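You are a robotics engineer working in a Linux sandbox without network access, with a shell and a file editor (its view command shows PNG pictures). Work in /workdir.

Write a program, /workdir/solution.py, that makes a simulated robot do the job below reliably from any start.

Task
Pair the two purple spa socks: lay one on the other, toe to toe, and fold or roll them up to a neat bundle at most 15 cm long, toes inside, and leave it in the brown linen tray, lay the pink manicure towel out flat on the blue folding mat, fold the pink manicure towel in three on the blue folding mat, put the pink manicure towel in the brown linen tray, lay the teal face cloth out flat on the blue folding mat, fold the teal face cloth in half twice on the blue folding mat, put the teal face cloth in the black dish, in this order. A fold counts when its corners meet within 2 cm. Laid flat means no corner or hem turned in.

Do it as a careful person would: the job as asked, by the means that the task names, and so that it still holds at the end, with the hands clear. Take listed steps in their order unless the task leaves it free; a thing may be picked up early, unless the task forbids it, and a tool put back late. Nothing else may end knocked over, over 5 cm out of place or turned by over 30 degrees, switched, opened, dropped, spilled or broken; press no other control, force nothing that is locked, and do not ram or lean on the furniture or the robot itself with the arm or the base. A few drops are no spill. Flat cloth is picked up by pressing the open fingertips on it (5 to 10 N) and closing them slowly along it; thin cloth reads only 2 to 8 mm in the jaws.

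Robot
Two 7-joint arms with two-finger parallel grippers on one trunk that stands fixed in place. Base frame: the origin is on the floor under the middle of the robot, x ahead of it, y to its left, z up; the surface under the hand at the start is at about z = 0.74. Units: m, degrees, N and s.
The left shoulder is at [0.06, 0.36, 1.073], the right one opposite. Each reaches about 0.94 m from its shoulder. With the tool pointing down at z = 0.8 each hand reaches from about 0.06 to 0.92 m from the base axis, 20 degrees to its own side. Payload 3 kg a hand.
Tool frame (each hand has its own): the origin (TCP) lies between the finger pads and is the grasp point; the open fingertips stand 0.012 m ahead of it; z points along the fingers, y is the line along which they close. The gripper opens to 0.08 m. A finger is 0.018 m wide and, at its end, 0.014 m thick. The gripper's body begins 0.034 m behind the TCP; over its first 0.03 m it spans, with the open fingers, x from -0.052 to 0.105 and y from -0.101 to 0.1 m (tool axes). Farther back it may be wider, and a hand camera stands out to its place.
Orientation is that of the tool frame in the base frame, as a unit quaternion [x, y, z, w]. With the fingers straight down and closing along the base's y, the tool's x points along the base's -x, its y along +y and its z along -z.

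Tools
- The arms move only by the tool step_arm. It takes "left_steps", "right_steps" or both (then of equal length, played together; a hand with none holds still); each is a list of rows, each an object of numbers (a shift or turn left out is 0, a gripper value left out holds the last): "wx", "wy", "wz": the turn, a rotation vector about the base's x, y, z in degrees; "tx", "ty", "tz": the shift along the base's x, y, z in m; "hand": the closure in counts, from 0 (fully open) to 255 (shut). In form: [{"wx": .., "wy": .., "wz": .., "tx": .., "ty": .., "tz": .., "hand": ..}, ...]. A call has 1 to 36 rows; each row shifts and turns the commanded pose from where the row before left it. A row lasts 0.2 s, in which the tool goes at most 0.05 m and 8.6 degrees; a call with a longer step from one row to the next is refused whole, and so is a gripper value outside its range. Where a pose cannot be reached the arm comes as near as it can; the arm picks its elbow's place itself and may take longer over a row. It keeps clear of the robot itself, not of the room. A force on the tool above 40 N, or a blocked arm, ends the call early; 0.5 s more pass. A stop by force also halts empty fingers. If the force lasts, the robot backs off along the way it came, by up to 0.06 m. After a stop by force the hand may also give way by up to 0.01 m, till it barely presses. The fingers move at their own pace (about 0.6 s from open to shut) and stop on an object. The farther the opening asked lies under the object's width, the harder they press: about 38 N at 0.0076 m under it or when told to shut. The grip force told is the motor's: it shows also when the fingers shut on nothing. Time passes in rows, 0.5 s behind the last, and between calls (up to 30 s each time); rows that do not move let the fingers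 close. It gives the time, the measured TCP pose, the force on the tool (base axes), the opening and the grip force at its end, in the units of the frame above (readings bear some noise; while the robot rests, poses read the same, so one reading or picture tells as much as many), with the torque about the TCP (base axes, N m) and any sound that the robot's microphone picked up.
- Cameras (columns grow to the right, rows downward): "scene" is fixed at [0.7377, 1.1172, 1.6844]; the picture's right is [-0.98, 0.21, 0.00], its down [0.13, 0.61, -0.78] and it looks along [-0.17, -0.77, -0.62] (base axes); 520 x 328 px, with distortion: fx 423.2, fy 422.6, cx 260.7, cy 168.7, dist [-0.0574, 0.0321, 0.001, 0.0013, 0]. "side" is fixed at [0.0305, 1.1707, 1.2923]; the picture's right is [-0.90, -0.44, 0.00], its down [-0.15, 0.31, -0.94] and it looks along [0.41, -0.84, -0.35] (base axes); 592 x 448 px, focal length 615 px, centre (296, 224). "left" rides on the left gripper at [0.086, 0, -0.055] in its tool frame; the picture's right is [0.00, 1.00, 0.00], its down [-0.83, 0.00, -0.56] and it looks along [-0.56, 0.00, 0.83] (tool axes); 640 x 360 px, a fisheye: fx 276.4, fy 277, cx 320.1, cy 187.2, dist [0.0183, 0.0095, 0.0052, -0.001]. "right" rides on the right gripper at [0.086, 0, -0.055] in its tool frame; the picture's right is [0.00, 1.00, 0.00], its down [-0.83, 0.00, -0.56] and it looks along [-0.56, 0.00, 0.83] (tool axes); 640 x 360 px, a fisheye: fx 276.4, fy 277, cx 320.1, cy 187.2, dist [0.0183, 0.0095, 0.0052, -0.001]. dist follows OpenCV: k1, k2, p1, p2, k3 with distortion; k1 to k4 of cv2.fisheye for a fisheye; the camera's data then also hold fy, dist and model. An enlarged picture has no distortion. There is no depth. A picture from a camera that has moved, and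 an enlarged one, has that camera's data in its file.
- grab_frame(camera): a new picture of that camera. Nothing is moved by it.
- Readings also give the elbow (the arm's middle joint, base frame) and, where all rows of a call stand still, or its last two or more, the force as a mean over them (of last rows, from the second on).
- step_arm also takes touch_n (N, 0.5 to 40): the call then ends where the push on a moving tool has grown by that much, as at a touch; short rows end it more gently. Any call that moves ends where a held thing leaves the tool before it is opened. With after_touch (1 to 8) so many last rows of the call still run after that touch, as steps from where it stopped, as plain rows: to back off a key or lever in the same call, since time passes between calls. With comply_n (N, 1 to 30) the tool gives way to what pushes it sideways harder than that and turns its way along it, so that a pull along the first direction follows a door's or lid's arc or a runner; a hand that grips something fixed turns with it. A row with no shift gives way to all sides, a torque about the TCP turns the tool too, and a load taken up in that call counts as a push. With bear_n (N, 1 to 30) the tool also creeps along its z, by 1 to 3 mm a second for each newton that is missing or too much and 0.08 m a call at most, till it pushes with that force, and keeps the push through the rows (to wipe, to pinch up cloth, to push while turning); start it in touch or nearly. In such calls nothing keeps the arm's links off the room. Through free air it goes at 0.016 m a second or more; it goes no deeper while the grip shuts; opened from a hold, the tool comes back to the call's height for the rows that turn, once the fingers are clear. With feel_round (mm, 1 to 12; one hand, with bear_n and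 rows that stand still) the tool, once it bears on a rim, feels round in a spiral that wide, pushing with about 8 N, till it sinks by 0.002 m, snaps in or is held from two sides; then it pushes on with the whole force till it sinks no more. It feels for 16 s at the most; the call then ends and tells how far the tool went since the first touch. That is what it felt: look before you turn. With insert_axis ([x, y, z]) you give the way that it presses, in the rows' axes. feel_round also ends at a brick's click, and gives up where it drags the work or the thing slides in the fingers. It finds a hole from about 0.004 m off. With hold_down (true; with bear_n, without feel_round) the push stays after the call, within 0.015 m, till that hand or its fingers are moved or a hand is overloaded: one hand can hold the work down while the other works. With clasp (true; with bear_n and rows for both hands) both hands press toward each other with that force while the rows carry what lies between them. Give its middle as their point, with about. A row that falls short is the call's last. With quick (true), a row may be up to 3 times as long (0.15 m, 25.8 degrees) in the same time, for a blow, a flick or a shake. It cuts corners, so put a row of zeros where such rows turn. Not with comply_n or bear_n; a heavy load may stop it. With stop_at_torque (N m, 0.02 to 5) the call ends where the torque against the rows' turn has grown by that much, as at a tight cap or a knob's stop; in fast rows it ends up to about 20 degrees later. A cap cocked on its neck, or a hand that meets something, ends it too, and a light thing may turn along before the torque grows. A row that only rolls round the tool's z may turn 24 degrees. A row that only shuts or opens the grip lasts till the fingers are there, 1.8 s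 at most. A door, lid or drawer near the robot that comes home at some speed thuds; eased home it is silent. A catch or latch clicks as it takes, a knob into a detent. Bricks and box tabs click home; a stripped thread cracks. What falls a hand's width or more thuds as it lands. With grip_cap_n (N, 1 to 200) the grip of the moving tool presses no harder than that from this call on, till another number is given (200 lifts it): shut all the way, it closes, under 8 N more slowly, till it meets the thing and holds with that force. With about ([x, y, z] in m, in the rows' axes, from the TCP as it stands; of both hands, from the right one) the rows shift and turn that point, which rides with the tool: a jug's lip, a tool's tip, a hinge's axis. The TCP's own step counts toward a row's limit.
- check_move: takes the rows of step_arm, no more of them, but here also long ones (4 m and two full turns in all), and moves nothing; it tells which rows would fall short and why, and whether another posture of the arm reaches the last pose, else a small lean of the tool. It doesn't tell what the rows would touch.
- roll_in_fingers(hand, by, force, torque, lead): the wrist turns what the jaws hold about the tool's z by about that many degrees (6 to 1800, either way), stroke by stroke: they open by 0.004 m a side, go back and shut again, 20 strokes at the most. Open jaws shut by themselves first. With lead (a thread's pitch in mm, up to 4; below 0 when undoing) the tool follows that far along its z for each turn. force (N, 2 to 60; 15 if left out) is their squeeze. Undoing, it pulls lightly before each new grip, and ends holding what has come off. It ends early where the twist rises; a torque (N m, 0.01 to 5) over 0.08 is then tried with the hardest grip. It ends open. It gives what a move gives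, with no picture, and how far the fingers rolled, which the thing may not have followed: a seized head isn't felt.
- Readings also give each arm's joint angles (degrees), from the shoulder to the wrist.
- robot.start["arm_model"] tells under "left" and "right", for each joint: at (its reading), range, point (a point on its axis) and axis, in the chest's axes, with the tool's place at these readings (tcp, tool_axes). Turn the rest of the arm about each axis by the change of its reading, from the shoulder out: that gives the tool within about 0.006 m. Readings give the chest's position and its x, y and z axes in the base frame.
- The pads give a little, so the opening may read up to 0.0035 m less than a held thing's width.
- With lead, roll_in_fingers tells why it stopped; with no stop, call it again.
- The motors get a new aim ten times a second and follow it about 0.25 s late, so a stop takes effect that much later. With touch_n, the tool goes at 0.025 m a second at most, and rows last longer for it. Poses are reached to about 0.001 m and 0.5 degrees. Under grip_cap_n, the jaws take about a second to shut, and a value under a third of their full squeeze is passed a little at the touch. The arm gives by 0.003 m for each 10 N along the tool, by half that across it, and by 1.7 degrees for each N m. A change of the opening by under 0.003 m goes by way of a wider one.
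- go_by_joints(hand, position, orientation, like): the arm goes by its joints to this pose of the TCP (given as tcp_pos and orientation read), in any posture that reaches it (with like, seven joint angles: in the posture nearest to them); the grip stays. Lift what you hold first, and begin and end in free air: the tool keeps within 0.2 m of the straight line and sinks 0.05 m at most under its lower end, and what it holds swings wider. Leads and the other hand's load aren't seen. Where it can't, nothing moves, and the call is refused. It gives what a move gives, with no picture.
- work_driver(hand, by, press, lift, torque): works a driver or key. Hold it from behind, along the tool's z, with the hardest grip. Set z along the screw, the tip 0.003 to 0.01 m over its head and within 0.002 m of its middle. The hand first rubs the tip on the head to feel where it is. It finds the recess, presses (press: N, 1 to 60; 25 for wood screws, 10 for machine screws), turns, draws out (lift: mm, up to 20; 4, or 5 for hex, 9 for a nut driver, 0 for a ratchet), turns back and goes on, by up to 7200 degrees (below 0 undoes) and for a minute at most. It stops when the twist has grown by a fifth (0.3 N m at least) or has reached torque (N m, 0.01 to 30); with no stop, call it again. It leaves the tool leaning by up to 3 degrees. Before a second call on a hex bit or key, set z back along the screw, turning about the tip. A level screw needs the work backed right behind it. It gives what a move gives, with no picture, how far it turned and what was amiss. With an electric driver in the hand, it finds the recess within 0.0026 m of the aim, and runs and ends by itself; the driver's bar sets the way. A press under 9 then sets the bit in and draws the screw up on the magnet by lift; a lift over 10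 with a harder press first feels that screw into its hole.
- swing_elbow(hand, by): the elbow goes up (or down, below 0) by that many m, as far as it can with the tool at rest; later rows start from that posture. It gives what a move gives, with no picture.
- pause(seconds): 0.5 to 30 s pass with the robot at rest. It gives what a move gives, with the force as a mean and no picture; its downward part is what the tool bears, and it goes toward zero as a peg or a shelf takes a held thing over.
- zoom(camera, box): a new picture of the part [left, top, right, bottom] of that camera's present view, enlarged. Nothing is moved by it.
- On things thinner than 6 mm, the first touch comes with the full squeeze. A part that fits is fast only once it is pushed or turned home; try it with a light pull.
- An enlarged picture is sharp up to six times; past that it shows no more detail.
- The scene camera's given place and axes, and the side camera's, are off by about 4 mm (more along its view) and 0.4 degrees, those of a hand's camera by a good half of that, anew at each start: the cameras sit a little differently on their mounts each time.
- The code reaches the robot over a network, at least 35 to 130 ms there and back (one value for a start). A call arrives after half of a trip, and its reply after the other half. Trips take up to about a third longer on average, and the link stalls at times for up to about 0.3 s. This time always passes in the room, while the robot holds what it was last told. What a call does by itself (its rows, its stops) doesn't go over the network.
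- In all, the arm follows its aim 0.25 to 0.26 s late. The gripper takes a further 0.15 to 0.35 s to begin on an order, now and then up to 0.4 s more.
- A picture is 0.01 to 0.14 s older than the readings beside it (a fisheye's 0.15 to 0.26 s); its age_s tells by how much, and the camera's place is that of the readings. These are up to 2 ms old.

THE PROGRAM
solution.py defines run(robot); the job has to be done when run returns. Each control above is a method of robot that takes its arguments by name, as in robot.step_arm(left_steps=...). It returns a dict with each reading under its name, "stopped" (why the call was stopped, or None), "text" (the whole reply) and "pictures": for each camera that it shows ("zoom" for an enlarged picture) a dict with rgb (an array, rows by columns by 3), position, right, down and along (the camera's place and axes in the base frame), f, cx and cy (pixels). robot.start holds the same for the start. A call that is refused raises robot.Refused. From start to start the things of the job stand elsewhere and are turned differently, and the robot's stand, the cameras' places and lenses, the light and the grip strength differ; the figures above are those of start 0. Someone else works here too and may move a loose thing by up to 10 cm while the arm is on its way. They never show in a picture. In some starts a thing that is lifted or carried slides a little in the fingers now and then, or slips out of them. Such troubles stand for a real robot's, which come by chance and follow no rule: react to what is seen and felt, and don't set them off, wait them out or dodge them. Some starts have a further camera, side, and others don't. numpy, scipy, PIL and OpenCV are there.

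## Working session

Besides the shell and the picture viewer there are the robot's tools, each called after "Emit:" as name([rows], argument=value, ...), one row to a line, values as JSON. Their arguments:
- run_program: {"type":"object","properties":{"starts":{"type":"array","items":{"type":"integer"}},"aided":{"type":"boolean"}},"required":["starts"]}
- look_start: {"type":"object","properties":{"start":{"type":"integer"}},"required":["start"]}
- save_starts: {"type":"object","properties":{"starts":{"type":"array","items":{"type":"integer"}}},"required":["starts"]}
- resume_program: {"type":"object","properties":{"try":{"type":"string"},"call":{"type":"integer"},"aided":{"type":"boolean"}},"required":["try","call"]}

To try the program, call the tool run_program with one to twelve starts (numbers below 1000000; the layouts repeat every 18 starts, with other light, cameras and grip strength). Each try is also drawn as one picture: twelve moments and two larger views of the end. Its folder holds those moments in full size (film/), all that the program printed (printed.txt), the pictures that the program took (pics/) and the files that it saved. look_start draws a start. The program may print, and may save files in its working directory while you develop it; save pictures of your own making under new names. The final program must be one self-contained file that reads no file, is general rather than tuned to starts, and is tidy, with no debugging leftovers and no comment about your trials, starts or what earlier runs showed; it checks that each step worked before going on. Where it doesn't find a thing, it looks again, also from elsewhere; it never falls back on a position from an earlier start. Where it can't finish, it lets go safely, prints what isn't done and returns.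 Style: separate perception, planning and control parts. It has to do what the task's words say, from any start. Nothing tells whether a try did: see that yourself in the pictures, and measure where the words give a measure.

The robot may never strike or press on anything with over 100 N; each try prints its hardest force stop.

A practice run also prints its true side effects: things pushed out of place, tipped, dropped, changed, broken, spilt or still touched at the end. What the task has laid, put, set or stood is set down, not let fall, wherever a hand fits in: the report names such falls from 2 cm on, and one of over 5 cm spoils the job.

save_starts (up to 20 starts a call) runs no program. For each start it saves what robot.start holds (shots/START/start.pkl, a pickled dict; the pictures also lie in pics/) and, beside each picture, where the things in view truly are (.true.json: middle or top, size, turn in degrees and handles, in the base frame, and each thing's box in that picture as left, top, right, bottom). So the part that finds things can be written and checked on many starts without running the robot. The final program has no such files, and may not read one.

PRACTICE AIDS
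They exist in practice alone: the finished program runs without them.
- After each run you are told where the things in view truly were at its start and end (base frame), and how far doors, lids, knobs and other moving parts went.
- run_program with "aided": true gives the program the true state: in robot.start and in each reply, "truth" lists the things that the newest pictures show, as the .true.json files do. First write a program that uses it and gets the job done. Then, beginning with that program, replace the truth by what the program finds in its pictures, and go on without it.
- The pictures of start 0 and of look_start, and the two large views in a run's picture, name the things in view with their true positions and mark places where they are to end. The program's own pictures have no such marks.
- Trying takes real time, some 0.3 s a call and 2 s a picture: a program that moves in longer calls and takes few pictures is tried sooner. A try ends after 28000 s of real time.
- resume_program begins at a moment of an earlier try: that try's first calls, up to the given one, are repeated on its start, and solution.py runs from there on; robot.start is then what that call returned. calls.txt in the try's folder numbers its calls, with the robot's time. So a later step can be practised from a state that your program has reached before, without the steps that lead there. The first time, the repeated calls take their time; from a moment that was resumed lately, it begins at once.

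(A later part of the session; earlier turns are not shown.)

View /workdir/runs/017_start34/film.png

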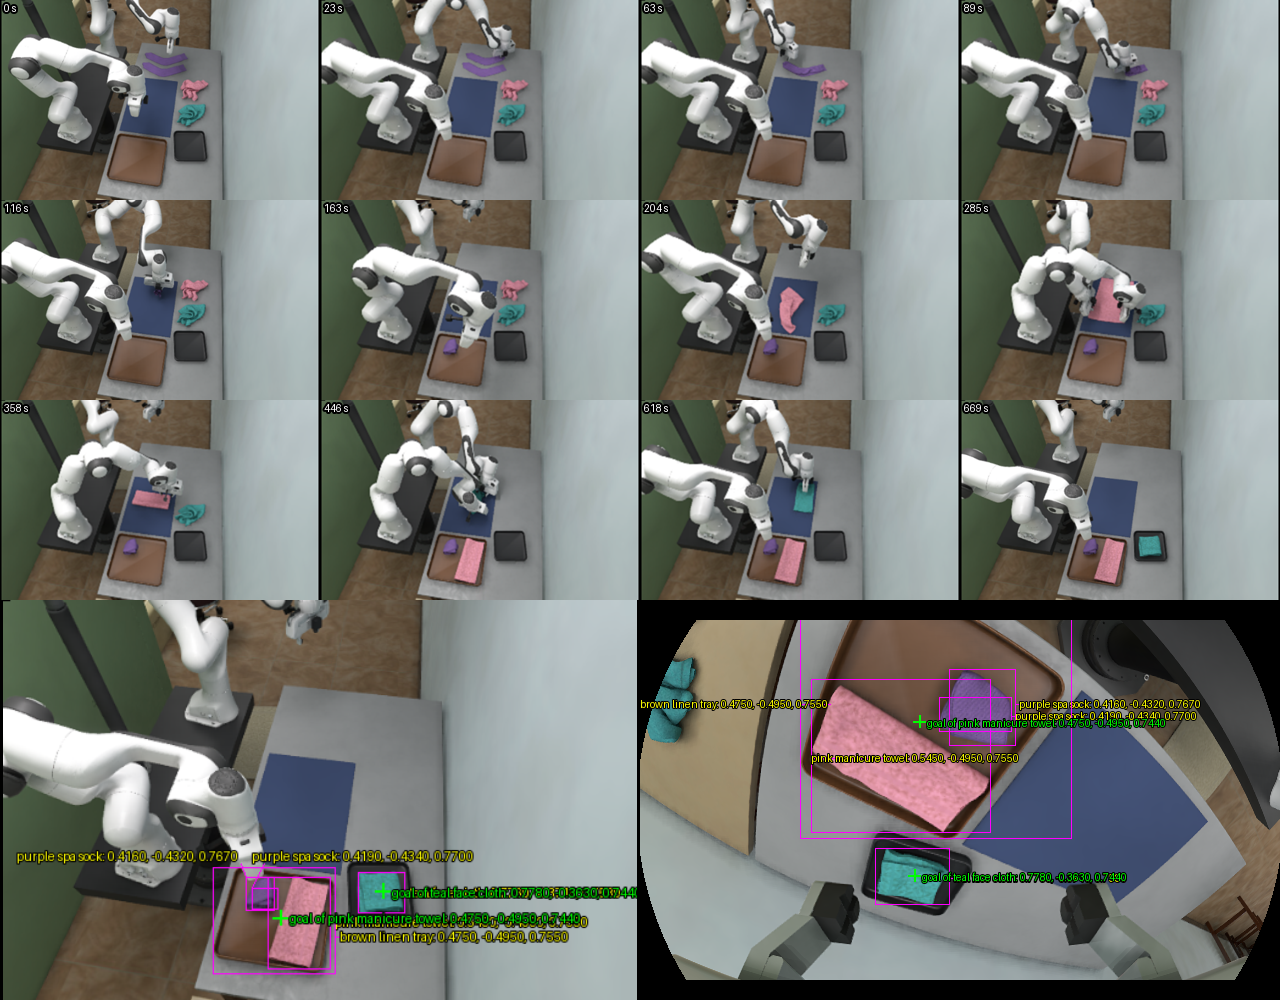

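```bash
cd /workdir/dev; python3 t21.py '017_start3[0-5]' teal 2>&1 | cut -c1-150
```

```text
30 36stowed before T [122. 124.] O [134. 129.] gap [13.  5.] side [ 2. -4.]
            after T [101. 132.] O [123. 120.] gap [ 22. -13.] side [  4. -50.]
30 54stowed before T [123. 123.] O [127. 130.] gap [4. 8.] side [ 5. -3.]
            after T [119. 116.] O [131. 118.] gap [12.  2.] side [-3. -8.]
31 9stowed before T [123. 128.] O [135. 137.] gap [11.  9.] side [ 2. -0.]
            after T [ 92. 136.] O [114. 134.] gap [22. -2.] side [  3. -22.]
31 30stowed before T [129. 127.] O [134. 132.] gap [5. 5.] side [ 2. -1.]
            after T [124. 118.] O [142. 118.] gap [17.  1.] side [-2. -1.]
31 42stowed before T [123. 124.] O [135. 127.] gap [12.  3.] side [-1. -3.]
            after T [122. 116.] O [142. 118.] gap [21.  3.] side [-3. -3.]
31 52stowed before T [128. 127.] O [137. 131.] gap [9. 5.] side [-1. -4.]
            after T [122. 125.] O [141. 127.] gap [19.  1.] side [-7. -5.]
32 33stowed before T [126. 132.] O [129. 133.] gap [3. 1.] side [ 0. -2.]
            after T [126. 125.] O [138. 122.] gap [12. -3.] side [-0. -5.]
33 13stowed before T [119. 122.] O [137. 124.] gap [19.  2.] side [ 5. -0.]
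            after T [126. 116.] O [157. 101.] gap [ 31. -15.] side [  7. -25.]
33 33stowed before T [123. 125.] O [135. 127.] gap [12.  2.] side [12.  5.]
            after T [118. 124.] O [135. 128.] gap [17.  4.] side [8. 6.]
33 47stowed before T [120. 127.] O [134. 128.] gap [13.  1.] side [-7. -8.]
            after T [101. 136.] O [129. 130.] gap [28. -6.] side [  4. -64.]
33 61stowed before T [122. 129.] O [139. 129.] gap [17.  0.] side [  9. -12.]
            after T [112. 135.] O [134. 121.] gap [ 22. -14.] side [  3. -23.]
34 31stowed before T [123. 128.] O [135. 134.] gap [12.  6.] side [7. 1.]
            after T [117. 123.] O [135. 127.] gap [18.  4.] side [2. 1.]
35 9stowed before T [124. 129.] O [134. 131.] gap [9. 2.] side [-1. -6.]
            after T [106. 137.] O [118. 130.] gap [13. -7.] side [ -4. -20.]
35 22stowed before T [122. 118.] O [135. 121.] gap [12.  3.] side [-4. -5.]
            after T [119. 115.] O [126. 120.] gap [7. 5.] side [-1.  2.]
35 43stowed before T [125. 124.] O [140. 129.] gap [14.  5.] side [ 1. -3.]
            after T [113. 131.] O [134. 121.] gap [ 21. -10.] side [  4. -37.]
35 54stowed before T [129. 117.] O [136. 122.] gap [7. 5.] side [-0. -6.]
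            after T [110. 120.] O [127. 105.] gap [ 17. -15.] side [ -2. -43.]
```

View /workdir/v/a.png

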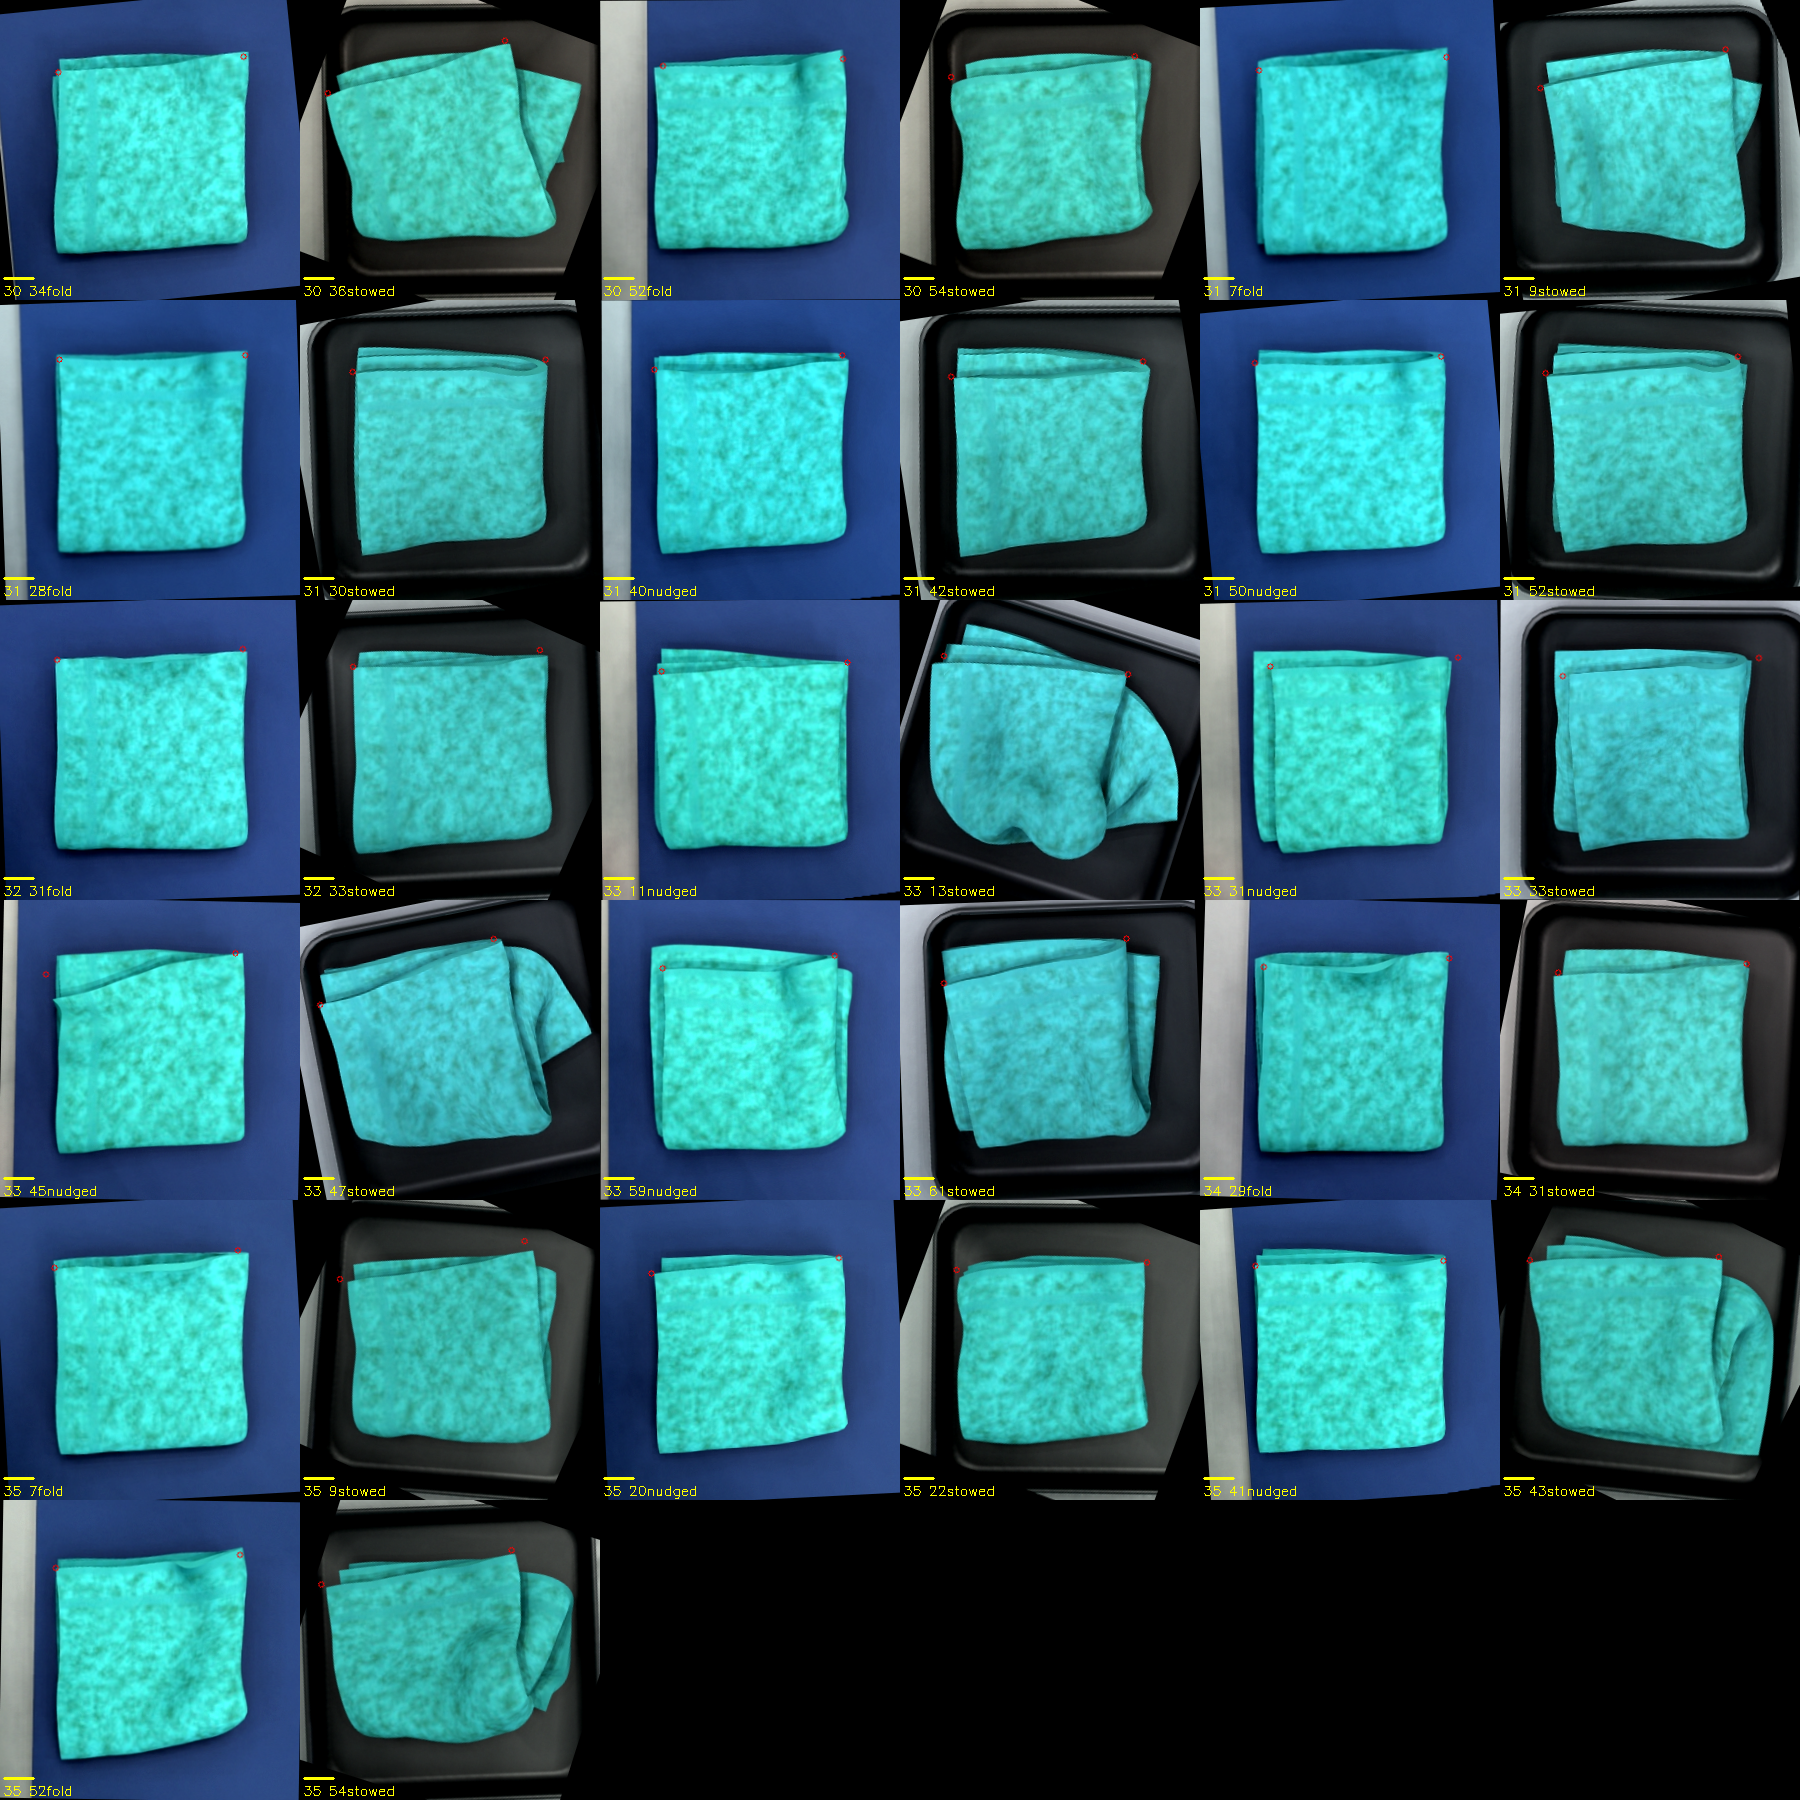

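```bash
cd /workdir/dev; python3 t21.py '017_start3[6-9],017_start4*' teal 2>&1 | cut -c1-150; cd ../runs; python3 - <<'EOF'
import glob,re
for f in sorted(glob.glob('017_*/log.txt')):
    L=open(f).read().split('\n'); v=''
    for i,l in enumerate(L):
        if 'CYCLE' in l and 'towbite' in l: v=re.search(r"towbite': (.*), 'sweep': (.)",l).groups()
        if 'teal_stowed' in l:
            p=[x for x in L[:i] if 'pinch {' in x][-1]; s=[x for x in L[i:] if 'stowed [' in x][0]
            print(f[9:11],l.split()[2],v,p.split('pinch')[1],s.split('stowed')[1][:48])
EOF
```

```text
36 47stowed before T [126. 121.] O [141. 127.] gap [15.  7.] side [21.  5.]
            after T [113. 122.] O [129. 126.] gap [16.  4.] side [11. -5.]
37 10stowed before T [120. 120.] O [137. 125.] gap [17.  5.] side [-2. -5.]
            after T [109. 135.] O [131. 127.] gap [22. -7.] side [-11. -39.]
37 20stowed before T [123. 125.] O [138. 129.] gap [15.  4.] side [-1. -5.]
            after T [103. 124.] O [128. 123.] gap [25. -1.] side [  1. -31.]
37 31stowed before T [126. 126.] O [136. 132.] gap [10.  7.] side [ 4. -6.]
            after T [130. 122.] O [148. 124.] gap [18.  2.] side [ 7. -8.]
37 49stowed before T [121. 125.] O [132. 126.] gap [10.  1.] side [-1. -2.]
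            after T [121. 123.] O [134. 122.] gap [13. -2.] side [ 4. -5.]
38 31stowed before T [123. 122.] O [141. 128.] gap [18.  5.] side [ 2. -1.]
            after T [104. 129.] O [122. 118.] gap [ 18. -11.] side [ -7. -46.]
39 12stowed before T [122. 129.] O [128. 131.] gap [7. 3.] side [0. 0.]
            after T [118. 123.] O [134. 123.] gap [15.  0.] side [1. 0.]
39 28stowed before T [122. 123.] O [139. 126.] gap [17.  3.] side [ 5. -4.]
            after T [115. 125.] O [132. 128.] gap [17.  3.] side [ 5. -9.]
39 45stowed before T [121. 127.] O [135. 124.] gap [14. -3.] side [ 5. -4.]
            after T [ 97. 134.] O [124. 123.] gap [ 27. -11.] side [  5. -55.]
39 55stowed before T [124. 121.] O [135. 135.] gap [10. 13.] side [ 1. -1.]
            after T [ 92. 127.] O [112. 127.] gap [20.  0.] side [ -0. -39.]
40 37stowed before T [124. 125.] O [139. 132.] gap [15.  7.] side [ 0. -4.]
            after T [123. 122.] O [139. 127.] gap [16.  5.] side [ 1. -3.]
41 10stowed before T [123. 126.] O [140. 128.] gap [17.  3.] side [-0. -4.]
            after T [120. 121.] O [139. 123.] gap [18.  2.] side [-3. -4.]
41 30stowed before T [125. 124.] O [143. 124.] gap [17.  0.] side [-0. -5.]
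            after T [117. 128.] O [135. 129.] gap [18.  1.] side [-1. -7.]
41 43stowed before T [121. 122.] O [134. 128.] gap [13.  6.] side [1. 0.]
            after T [105. 132.] O [127. 115.] gap [ 22. -17.] side [  0. -65.]
30 36   {'right': (0.7666, 0.0133, 24.0, 9.0)}  [-0.0067 -0.0049 -0.0016  0.0384] stray 0.0144 
30 54   {'right': (0.7676, 0.0135, 27.0, 8.5)}  [-0.0072 -0.0008 -0.0009  0.0015] stray 0.0070 
31 9 ('0.05', '1')  {'right': (0.7657, 0.0089, 38.2, 8.1)}  [-0.0098 -0.0031 -0.0004  0.0079] stray 0.0150 
31 30 ('0.06', '0')  {'right': (0.7676, 0.0127, 38.1, 10.1)}  [-0.0057  0.0011 -0.0023  0.0082] stray 0.0034 
31 42 ('0.05', '0')  {'right': (0.7685, 0.0134, 36.7, 12.1)}  [-0.0058  0.0003  0.0019  0.0084] stray 0.0041 
31 52 ('0.06', '1')  {'right': (0.7658, 0.0122, 36.6, 5.6)}  [ 0.0012 -0.0004 -0.0025  0.0043] stray 0.0055 
32 33   {'right': (0.768, 0.013, 33.1, 10.5)}  [-0.0044  0.0023  0.0049  0.0059] stray 0.0031 
33 13 ('0.06', '0')  {'right': (0.7667, 0.0105, 24.8, 10.4)}  [-0.0226  0.0276  0.0337  0.0288] stray 0.0166 
33 33 ('0.06', '0')  {'right': (0.7705, 0.0118, 35.8, 14.3)}  [0.0007 0.0016 0.0003 0.0003] stray 0.0096 off 
33 47 ('0.05', '0')  {'right': (0.77, 0.009, 36.0, 13.2)}  [0.0011 0.0029 0.0079 0.0525] stray 0.0205 off 
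33 61 ('0.05', '0')  {'right': (0.7682, 0.0094, 35.4, 10.0)}  [-0.006   0.003  -0.0015  0.0108] stray 0.0092 
34 31   {'right': (0.7662, 0.0137, 34.9, 6.5)}  [ 0.0033 -0.0027 -0.0064 -0.0001] stray 0.0058 
35 9 ('0.05', '0')  {'right': (0.7682, 0.011, 37.8, 11.8)}  [-0.0092  0.0018  0.0031  0.0051] stray 0.0085 
35 22 ('0.06', '1')  {'right': (0.7666, 0.014, 40.8, 10.4)}  [-0.0018 -0.0033 -0.0015 -0.0076] stray 0.0057 
35 43 ('0.05', '1')  {'right': (0.7687, 0.0124, 38.6, 9.2)}  [-0.0049  0.0075  0.0187  0.0257] stray 0.0115 
35 54 ('0.05', '1')  {'right': (0.7698, 0.0101, 40.9, 13.6)}  [-0.0157 -0.0008  0.0132  0.0332] stray 0.0116 
36 47   {'right': (0.7684, 0.0105, 27.3, 7.3)}  [ 0.004   0.001  -0.0067 -0.0061] stray 0.0078 
37 10 ('0.06', '0')  {'right': (0.7678, 0.0126, 30.1, 7.3)}  [0.0031 0.0047 0.0181 0.0143] stray 0.0115 off 
37 20 ('0.05', '0')  {'right': (0.7678, 0.0119, 28.5, 9.1)}  [ 0.0004 -0.0015  0.0008  0.0158] stray 0.0105 
37 31 ('0.06', '1')  {'right': (0.7694, 0.0139, 32.3, 8.4)}  [0.0051 0.0168 0.0169 0.0156] stray 0.0110 off 
37 49 ('0.05', '1')  {'right': (0.7668, 0.0146, 32.0, 13.8)}  [-0.0039  0.0063  0.0028  0.0043] stray 0.0054 
38 31   {'right': (0.7681, 0.0141, 23.2, 9.6)}  [-0.0029 -0.0059 -0.0051  0.0178] stray 0.0094 
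39 12 ('0.05', '0')  {'right': (0.7679, 0.016, 19.5, 10.1)}  [-0.0054  0.0003  0.0001  0.0015] stray 0.0051 
39 28 ('0.06', '1')  {'right': (0.7675, 0.0179, 18.1, 7.0)}  [0.0023 0.0032 0.0022 0.0043] stray 0.0165 off 
39 45 ('0.05', '1')  {'right': (0.767, 0.0097, 17.7, 7.3)}  [ 0.0015 -0.0043  0.0051  0.0432] stray 0.0132 
39 55 ('0.05', '1')  {'right': (0.7661, 0.0083, 20.6, 11.2)}  [-0.0141  0.0003 -0.0026  0.0242] stray 0.0127 
40 37   {'right': (0.7691, 0.0145, 26.7, 12.4)}  [ 0.0002 -0.0013 -0.0002 -0.0001] stray 0.0051 
41 10 ('0.06', '1')  {'right': (0.7704, 0.0168, 28.1, 14.8)}  [-0.0047 -0.0056 -0.0061 -0.0012] stray 0.0046 
41 30 ('0.05', '1')  {'right': (0.7662, 0.0157, 27.5, 5.9)}  [ 0.0037  0.0039  0.0013 -0.0074] stray 0.0121 
41 43 ('0.06', '0')  {'right': (0.7667, 0.0136, 26.4, 5.0)}  [-0.012  -0.0065  0.0042  0.0566] stray 0.0162 
```

View /workdir/v/a.png

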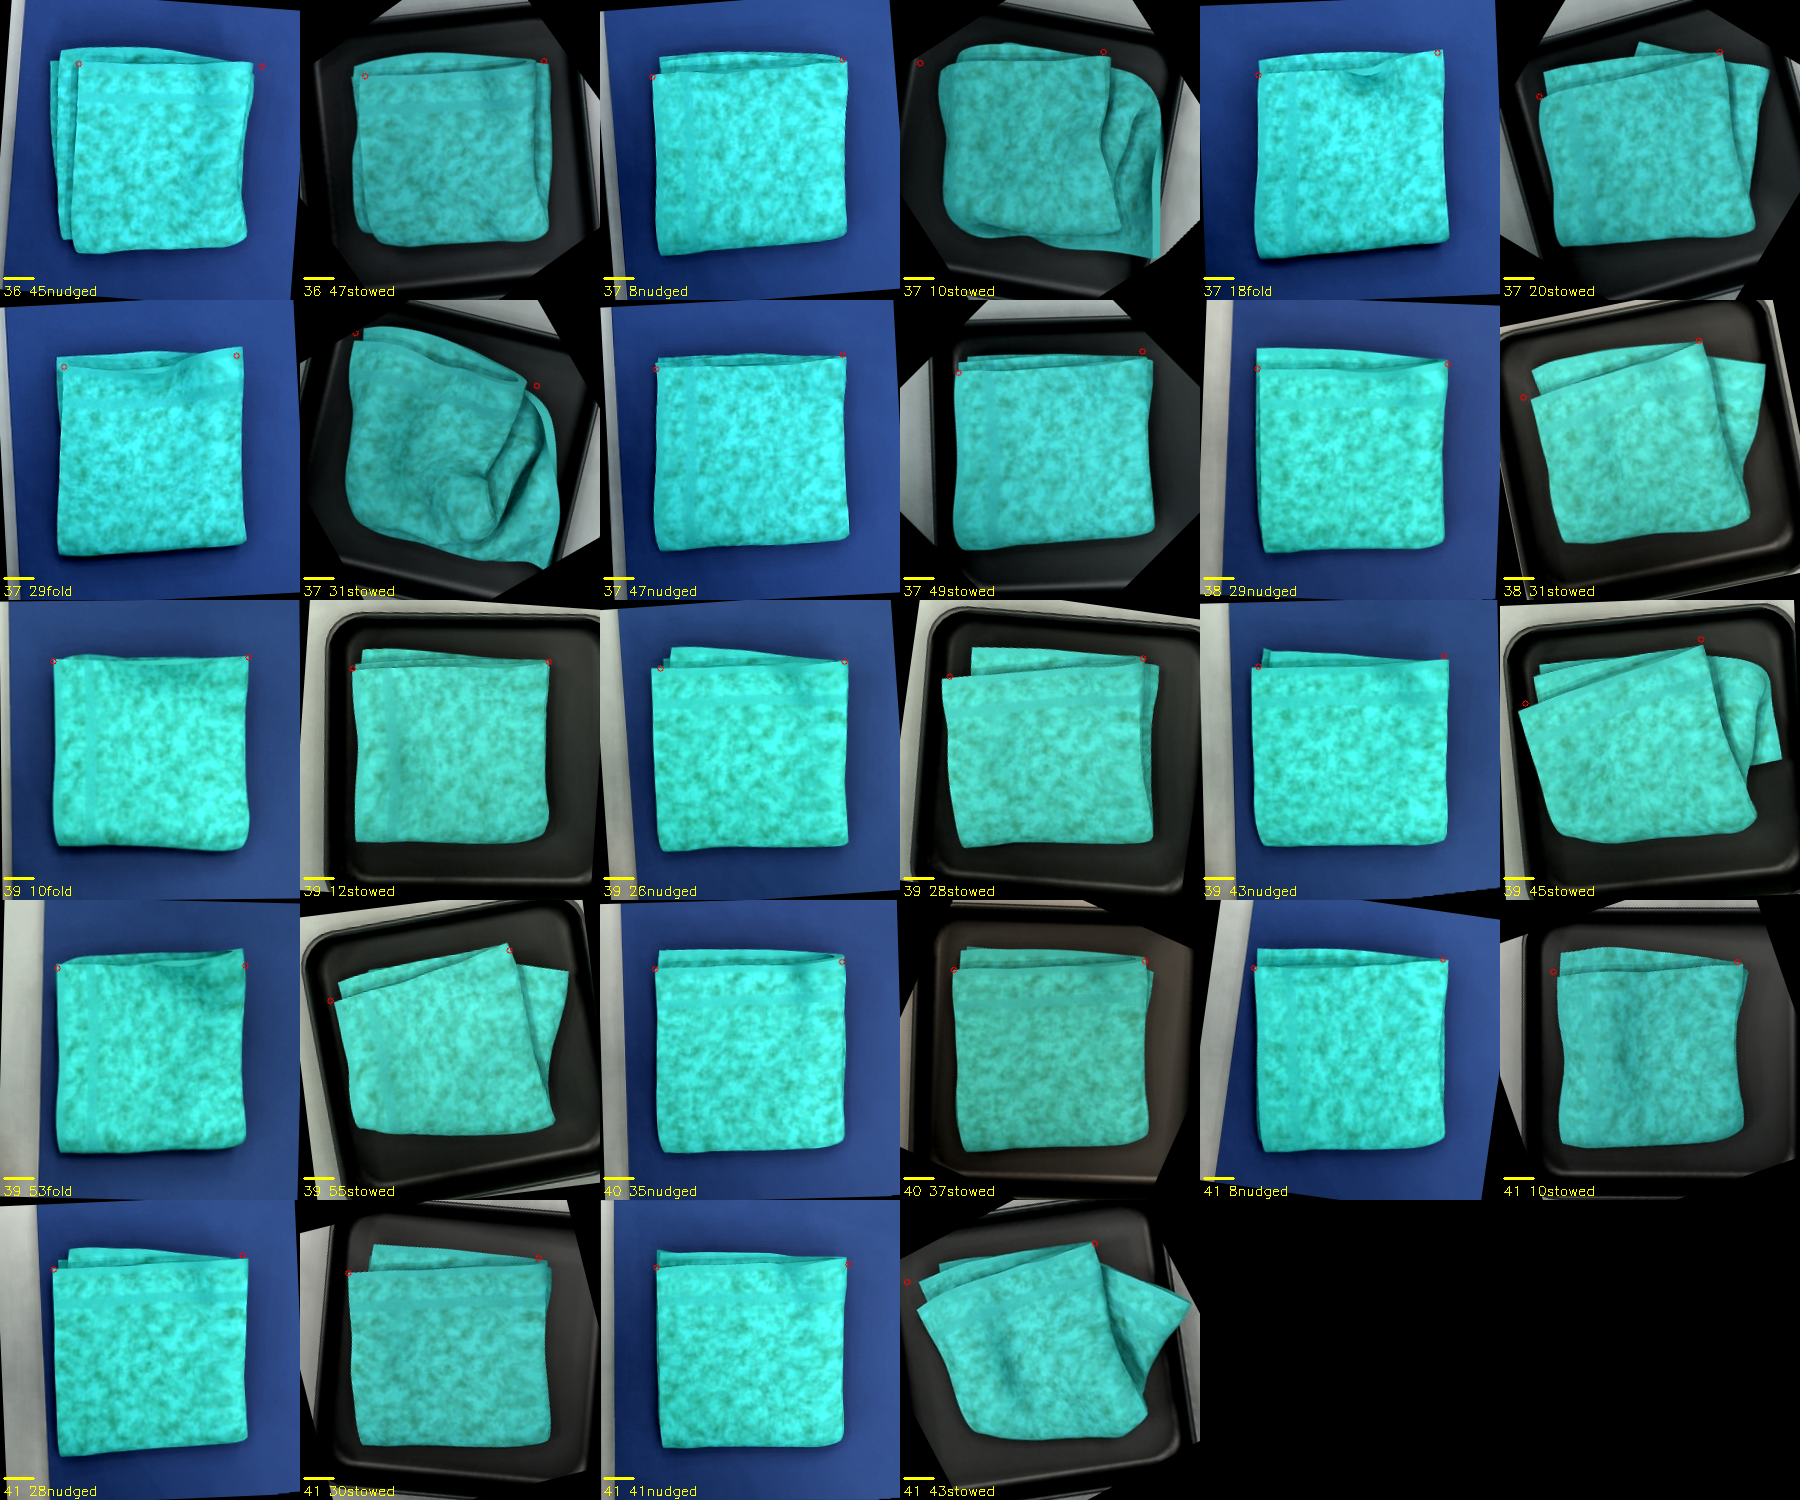

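```bash
cd /workdir/runs; for s in 30 32 40; do grep -v "TRUE\|dump\|twisted\|by joints" 017_start$s/log.txt | sed -n '1,40p' | grep "pinch\|half \|bundle \|socks\|loose\|down" | cut -c1-130 | head -14; echo; done; grep "FLAP" 017_start36/log.txt | tail -5 | cut -c1-150; grep -v "TRUE\|dump\|weave" 017_start37/log.txt | grep -B6 -A6 "passed its limit" | cut -c1-250
```

```text
[14|34s] socks [(0.0286, 0.7458), (0.0285, 0.7456)] 2
[23|78s] pinch {'left': (0.7551, 0.0048, 8.1, 6.9)}
[37|213s] socks [(0.0402, 0.7482)] 1
[37|213s] loose 0.0111045
[44|248s] pinch {'left': (0.755, 0.0031, 26.1, 6.7)}
[58|365s] socks [(0.0292, 0.7525)] 1
[58|365s] loose None
[68|424s] pinch {'left': (0.7585, 0.0033, 27.5, 6.5)}
[78|509s] half 0.35937637164044095 0.14714640099055873
[88|557s] pinch {'left': (0.7566, 0.0, 21.3, 6.5)}
[96|588s] half 0.3325494250014215 0.1347384028945494
[106|626s] pinch {'left': (0.7552, 0.0034, 26.9, 4.3)}
[120|718s] half 0.2442579763930124 0.10151054168064669
[129|816s] pinch {'left': (0.7591, 0.008, 26.3, 5.9)}

[13|40s] socks [(0.0288, 0.7453), (0.0287, 0.7458)] 2
[21|72s] pinch {'left': (0.7543, 0.0032, 32.8, 6.8)}
[36|162s] socks [(0.0403, 0.7484)] 0
[36|162s] loose 0.0116165
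[44|203s] pinch {'left': (0.7542, 0.0027, 33.1, 6.7)}
[58|320s] socks [(0.0304, 0.7532)] 1
[58|320s] loose None
[68|371s] pinch {'left': (0.759, 0.0028, 25.5, 6.1)}
[78|436s] half 0.3592899870909945 0.14664572988385094
[88|478s] pinch {'left': (0.7572, 0.0, 17.8, 7.9)}
[100|519s] half 0.33115171343192973 0.1342041890812927
[110|566s] pinch {'left': (0.7555, 0.004, 30.3, 12.5)}
[125|670s] half 0.23555462416936693 0.10151176455624025
[135|777s] pinch {'left': (0.7591, 0.0089, 32.4, 7.0)}

[13|44s] socks [(0.0284, 0.7465), (0.0284, 0.7477)] 2
[23|82s] pinch {'left': (0.7541, 0.0066, 3.2, 8.7)}
[37|181s] socks [(0.0397, 0.748)] 0
[37|181s] loose 0.010831499999999999
[46|219s] pinch {'left': (0.7542, 0.0042, 5.8, 7.2)}
[60|338s] socks [(0.0304, 0.7528)] 1
[60|338s] loose 0.0006675
[70|397s] pinch {'left': (0.7589, 0.0035, 27.6, 10.4)}
[81|471s] half 0.3603200244037327 0.15034958847549804
[92|513s] pinch {'left': (0.7561, 0.0028, 27.7, 17.1)}
[106|600s] half 0.22841854895473032 0.09633901088182825
[117|698s] pinch {'left': (0.7591, 0.0088, 21.7, 5.7)}
[126|796s] bundle 1 0.12549833514485986 0.10225624741012626 0.13538305894424355 0.7776448253393173 0.7882487811803818
[139|942s] pinch {'left': (0.764, 0.0213, 27.3, 6.0)}

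[994|4129s] FLAP 0 [[20.0, 5.0], [-2.0, 5.0]] gap 0.0247 misfit 0.0154 [ 0.0117 -0.0036 -0.0018  0.0154] stray 0.0067 top 0.7565 0.7670
[1012|4172s] FLAP 0 [[4.0, -3.0], [1.0, -3.0]] gap 0.0127 misfit 0.0139 [ 0.0139 -0.0006 -0.0019  0.0066] stray 0.0045 top 0.7566 0.7669
[1031|4226s] FLAP 1 [[-2.0, 25.0], [-12.0, 25.0]] gap 0.0295 misfit 0.0132 [-0.0088 -0.0057  0.0099  0.0132] stray 0.0089 top 0.7673 0.7868
[1048|4256s] FLAP 1 [[-3.0, -7.0], [6.0, -7.0]] gap 0.0156 misfit 0.0131 [-0.0131 -0.009   0.0114  0.0118] stray 0.0072 top 0.7686 0.7804
[1064|4285s] FLAP 1 [[0.0, 2.0], [4.0, 2.0]] gap 0.0114 misfit 0.0120 [-0.0115 -0.0068  0.0111  0.012 ] stray 0.0081 top 0.7670 0.7804
[99|339s] flat? 0.930 [0.252 0.235 0.258 0.245] stray 0.0078 ridge 0.0120 base 0.7460 [91, 84, 0, 53]
[106|358s] rub {'left': (array([0.3796, 0.0971, 0.7603]), 2.7, array([-0.035 , -0.0005])), 'right': (array([ 0.3758, -0.1024,  0.7604]), 3.7, array([-0.035 , -0.0005]))} 0.0
[108|365s] rubbed {'left': (array([0.3455, 0.0965, 0.7601]), [2.5, 0.7, 2.7]), 'right': (array([ 0.3419, -0.1029,  0.7603]), [3.1, 1.0, 3.6])}
[115|383s] pic 5 teal_stroked
[115|383s] flat? 0.978 [0.257 0.258 0.257 0.257] stray 0.0046 ridge 0.0028 base 0.7452 [90, 84, 82, 82]
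[115|383s] off place [0.0014 0.003 ] 0.026506994087870356
[124|410s] stopped: stopped in row 5 (left hand): the force on the tool passed its limit at 40 N (the readings are from after the stop); the commanded
[125|414s] pinch {'left': (0.758, 0.0047, 22.1, 6.7), 'right': (0.7584, 0.0044, 27.0, 3.3)}
[137|449s] pic 6 teal_fold
[137|449s] FLAP 0 [[-6.0, -2.0], [-5.0, -2.0]] gap 0.0121 misfit 0.0086 [0.0022 0.0007 0.0086 0.0017] stray 0.0045 top 0.7521 0.7585
[146|476s] pinch {'left': (0.76, 0.0066, 27.2, 7.3)}
[156|508s] pic 7 teal_fold
[156|508s] FLAP 1 [[-8.0, 1.0], [-11.0, 1.0]] gap 0.0187 misfit 0.0056 [-0.0008  0.0007  0.0012 -0.0002] stray 0.0056 top 0.7654 0.7740
```

```bash
cd /workdir/dev; python3 vc.py '017_start30,017_start32,017_start40' purple 'pairing|half|bundle|moved' 0.2 220 9
```

```text
(660, 1980, 3)
```

View /workdir/v/a.png

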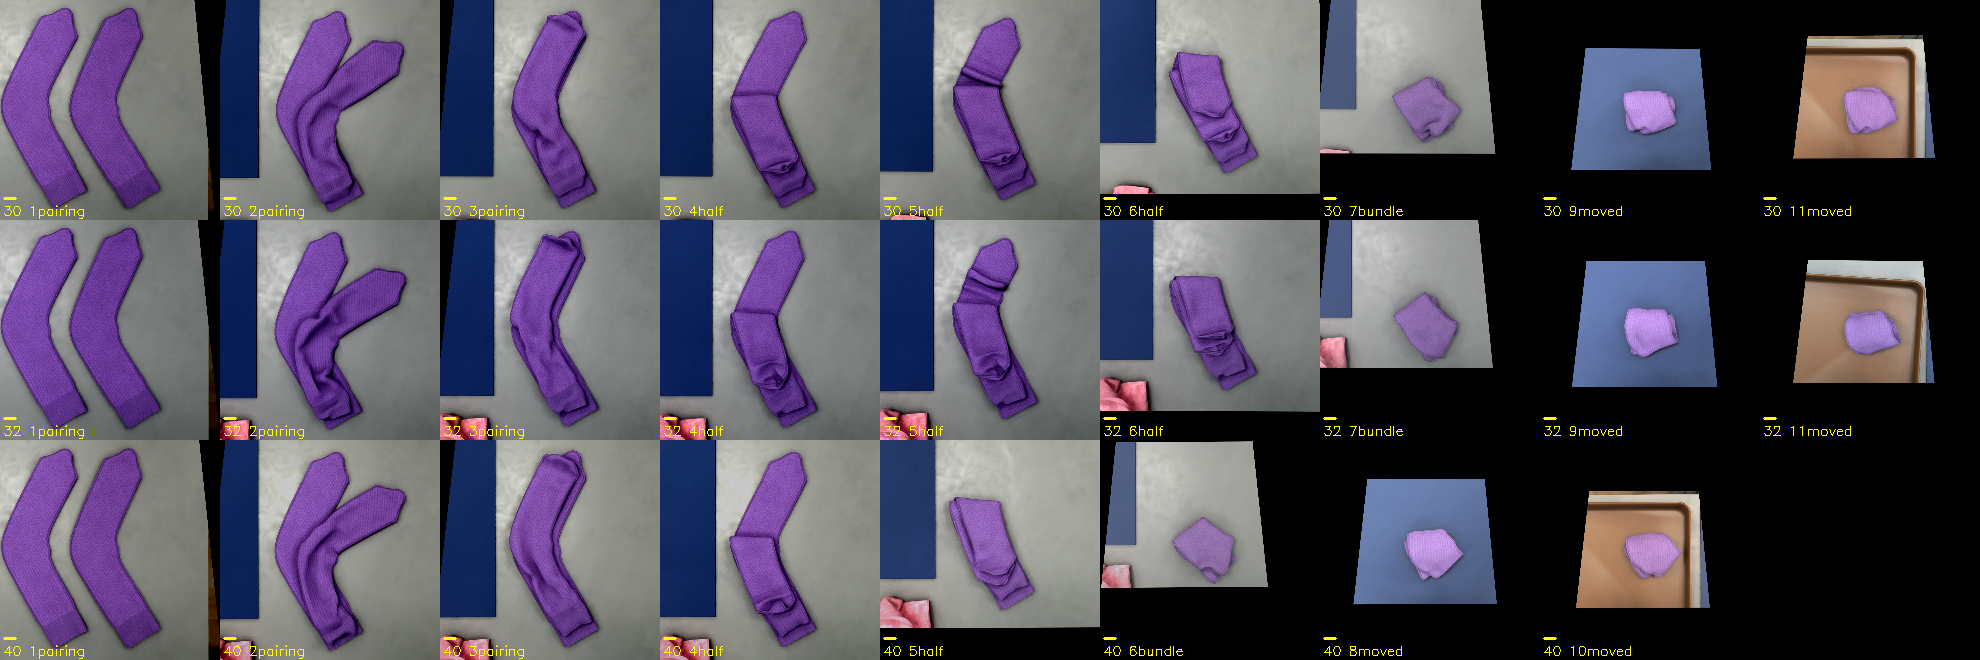

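```bash
cd /workdir/runs; python3 - <<'EOF'
import glob,re
for f in sorted(glob.glob('01[2-7]_*/log.txt')):
    L=open(f).read().split('\n')
    for i,l in enumerate(L):
        if re.search(r'\] half ',l):
            p=[x for x in L[:i] if 'pinch {' in x][-1]; t=float(re.match(r'\[(\d+)',p).group(1))
            try: tr=min(open(f.replace('log','trace')).read().split('\n')[:-1],key=lambda x:abs(float(x.split()[0])-t)); tr=tr.split('lean')[0]
            except: tr=''
            print(f[:12],p.split('pinch')[1],'half %.3f'%float(l.split()[2]),tr)
EOF
cd ../dev; python3 vc.py '017_start34,017_start36,017_start38' purple 'pairing|half|bundle|moved' 0.2 220 7
```

```text
014_start0/l  {'left': (0.7571, 0.004, 37.9, 5.5)} half 0.338 69.2 l [0.4, 0.33, 0.76, -115.88, 2.36, -2.29] 
014_start0/l  {'left': (0.7544, 0.0055, 10.1, 5.6)} half 0.216 91.3 l [0.41, 0.33, 0.75, -117.08, 0.47, 1.86] 
014_start12/  {'left': (0.7575, 0.0038, 27.4, 7.1)} half 0.349 73.6 l [0.34, 0.28, 0.76, -115.9, 7.01, -3.72] 
014_start12/  {'left': (0.756, 0.0043, 28.1, 5.5)} half 0.216 97.7 l [0.36, 0.28, 0.75, -114.36, 5.87, -3.38] 
014_start2/l  {'left': (0.7572, 0.0044, 31.3, 5.4)} half 0.218 73.2 l [0.39, 0.38, 0.76, -116.5, 3.79, -3.02] 
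014_start4/l  {'left': (0.7584, 0.0032, 30.7, 8.4)} half 0.363 81.8 l [0.34, 0.33, 0.76, -115.89, 13.51, -4.0] 
014_start4/l  {'left': (0.7569, 0.0017, 30.8, 3.0)} half 0.222 104.2 l [0.34, 0.34, 0.76, -114.94, 13.01, -3.54] 
015_start0/l  {'left': (0.7576, 0.005, 38.3, 2.5)} half 0.218 68.1 l [0.4, 0.33, 0.76, -116.58, 16.12, 6.19] 
015_start10/  {'left': (0.7578, 0.0042, 26.2, 8.0)} half 0.224 72.3 l [0.34, 0.38, 0.76, -116.23, 24.48, 5.96] 
015_start16/  {'left': (0.7568, 0.0047, 27.9, 5.9)} half 0.226 68.6 l [0.39, 0.28, 0.76, -116.07, 11.73, 5.57] 
015_start2/l  {'left': (0.7571, 0.0045, 26.6, 4.6)} half 0.221 75.0 l [0.4, 0.38, 0.76, -116.66, 13.19, 6.07] 
015_start7/l  {'left': (0.7567, 0.0041, 35.8, 7.6)} half 0.231 72.8 l [0.39, 0.38, 0.75, -116.09, 13.83, 5.9] 
017_start30/  {'left': (0.7585, 0.0033, 27.5, 6.5)} half 0.359 68.1 l [0.34, 0.28, 0.76, -116.62, 9.96, -5.75] 
017_start30/  {'left': (0.7566, 0.0, 21.3, 6.5)} half 0.333 87.7 l [0.34, 0.29, 0.75, -116.48, 11.01, -6.02] 
017_start30/  {'left': (0.7552, 0.0034, 26.9, 4.3)} half 0.244 106.0 l [0.36, 0.27, 0.75, -115.3, 8.56, 6.01] 
017_start32/  {'left': (0.759, 0.0028, 25.5, 6.1)} half 0.359 67.6 l [0.34, 0.33, 0.76, -116.83, 18.14, -5.52] 
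017_start32/  {'left': (0.7572, 0.0, 17.8, 7.9)} half 0.331 88.1 l [0.35, 0.33, 0.75, -115.08, 17.15, -5.48] 
017_start32/  {'left': (0.7555, 0.004, 30.3, 12.5)} half 0.236 109.5 l [0.37, 0.32, 0.75, -113.45, 13.97, 6.0] 
017_start34/  {'left': (0.757, 0.0044, 26.1, 5.8)} half 0.230 68.5 l [0.39, 0.28, 0.76, -116.24, 12.23, 5.96] 
017_start36/  {'left': (0.7571, 0.0043, 27.0, 6.6)} half 0.228 73.7 l [0.39, 0.33, 0.76, -116.23, 17.27, 5.99] 
017_start38/  {'left': (0.757, 0.0049, 20.1, 5.9)} half 0.216 69.4 l [0.39, 0.38, 0.76, -116.55, 12.84, 6.14] 
017_start40/  {'left': (0.7589, 0.0035, 27.6, 10.4)} half 0.360 70.3 l [0.34, 0.33, 0.76, -116.62, 17.59, -5.75] 
017_start40/  {'left': (0.7561, 0.0028, 27.7, 17.1)} half 0.228 92.3 l [0.35, 0.33, 0.75, -116.75, 18.53, 5.96] 
(660, 1540, 3)
```

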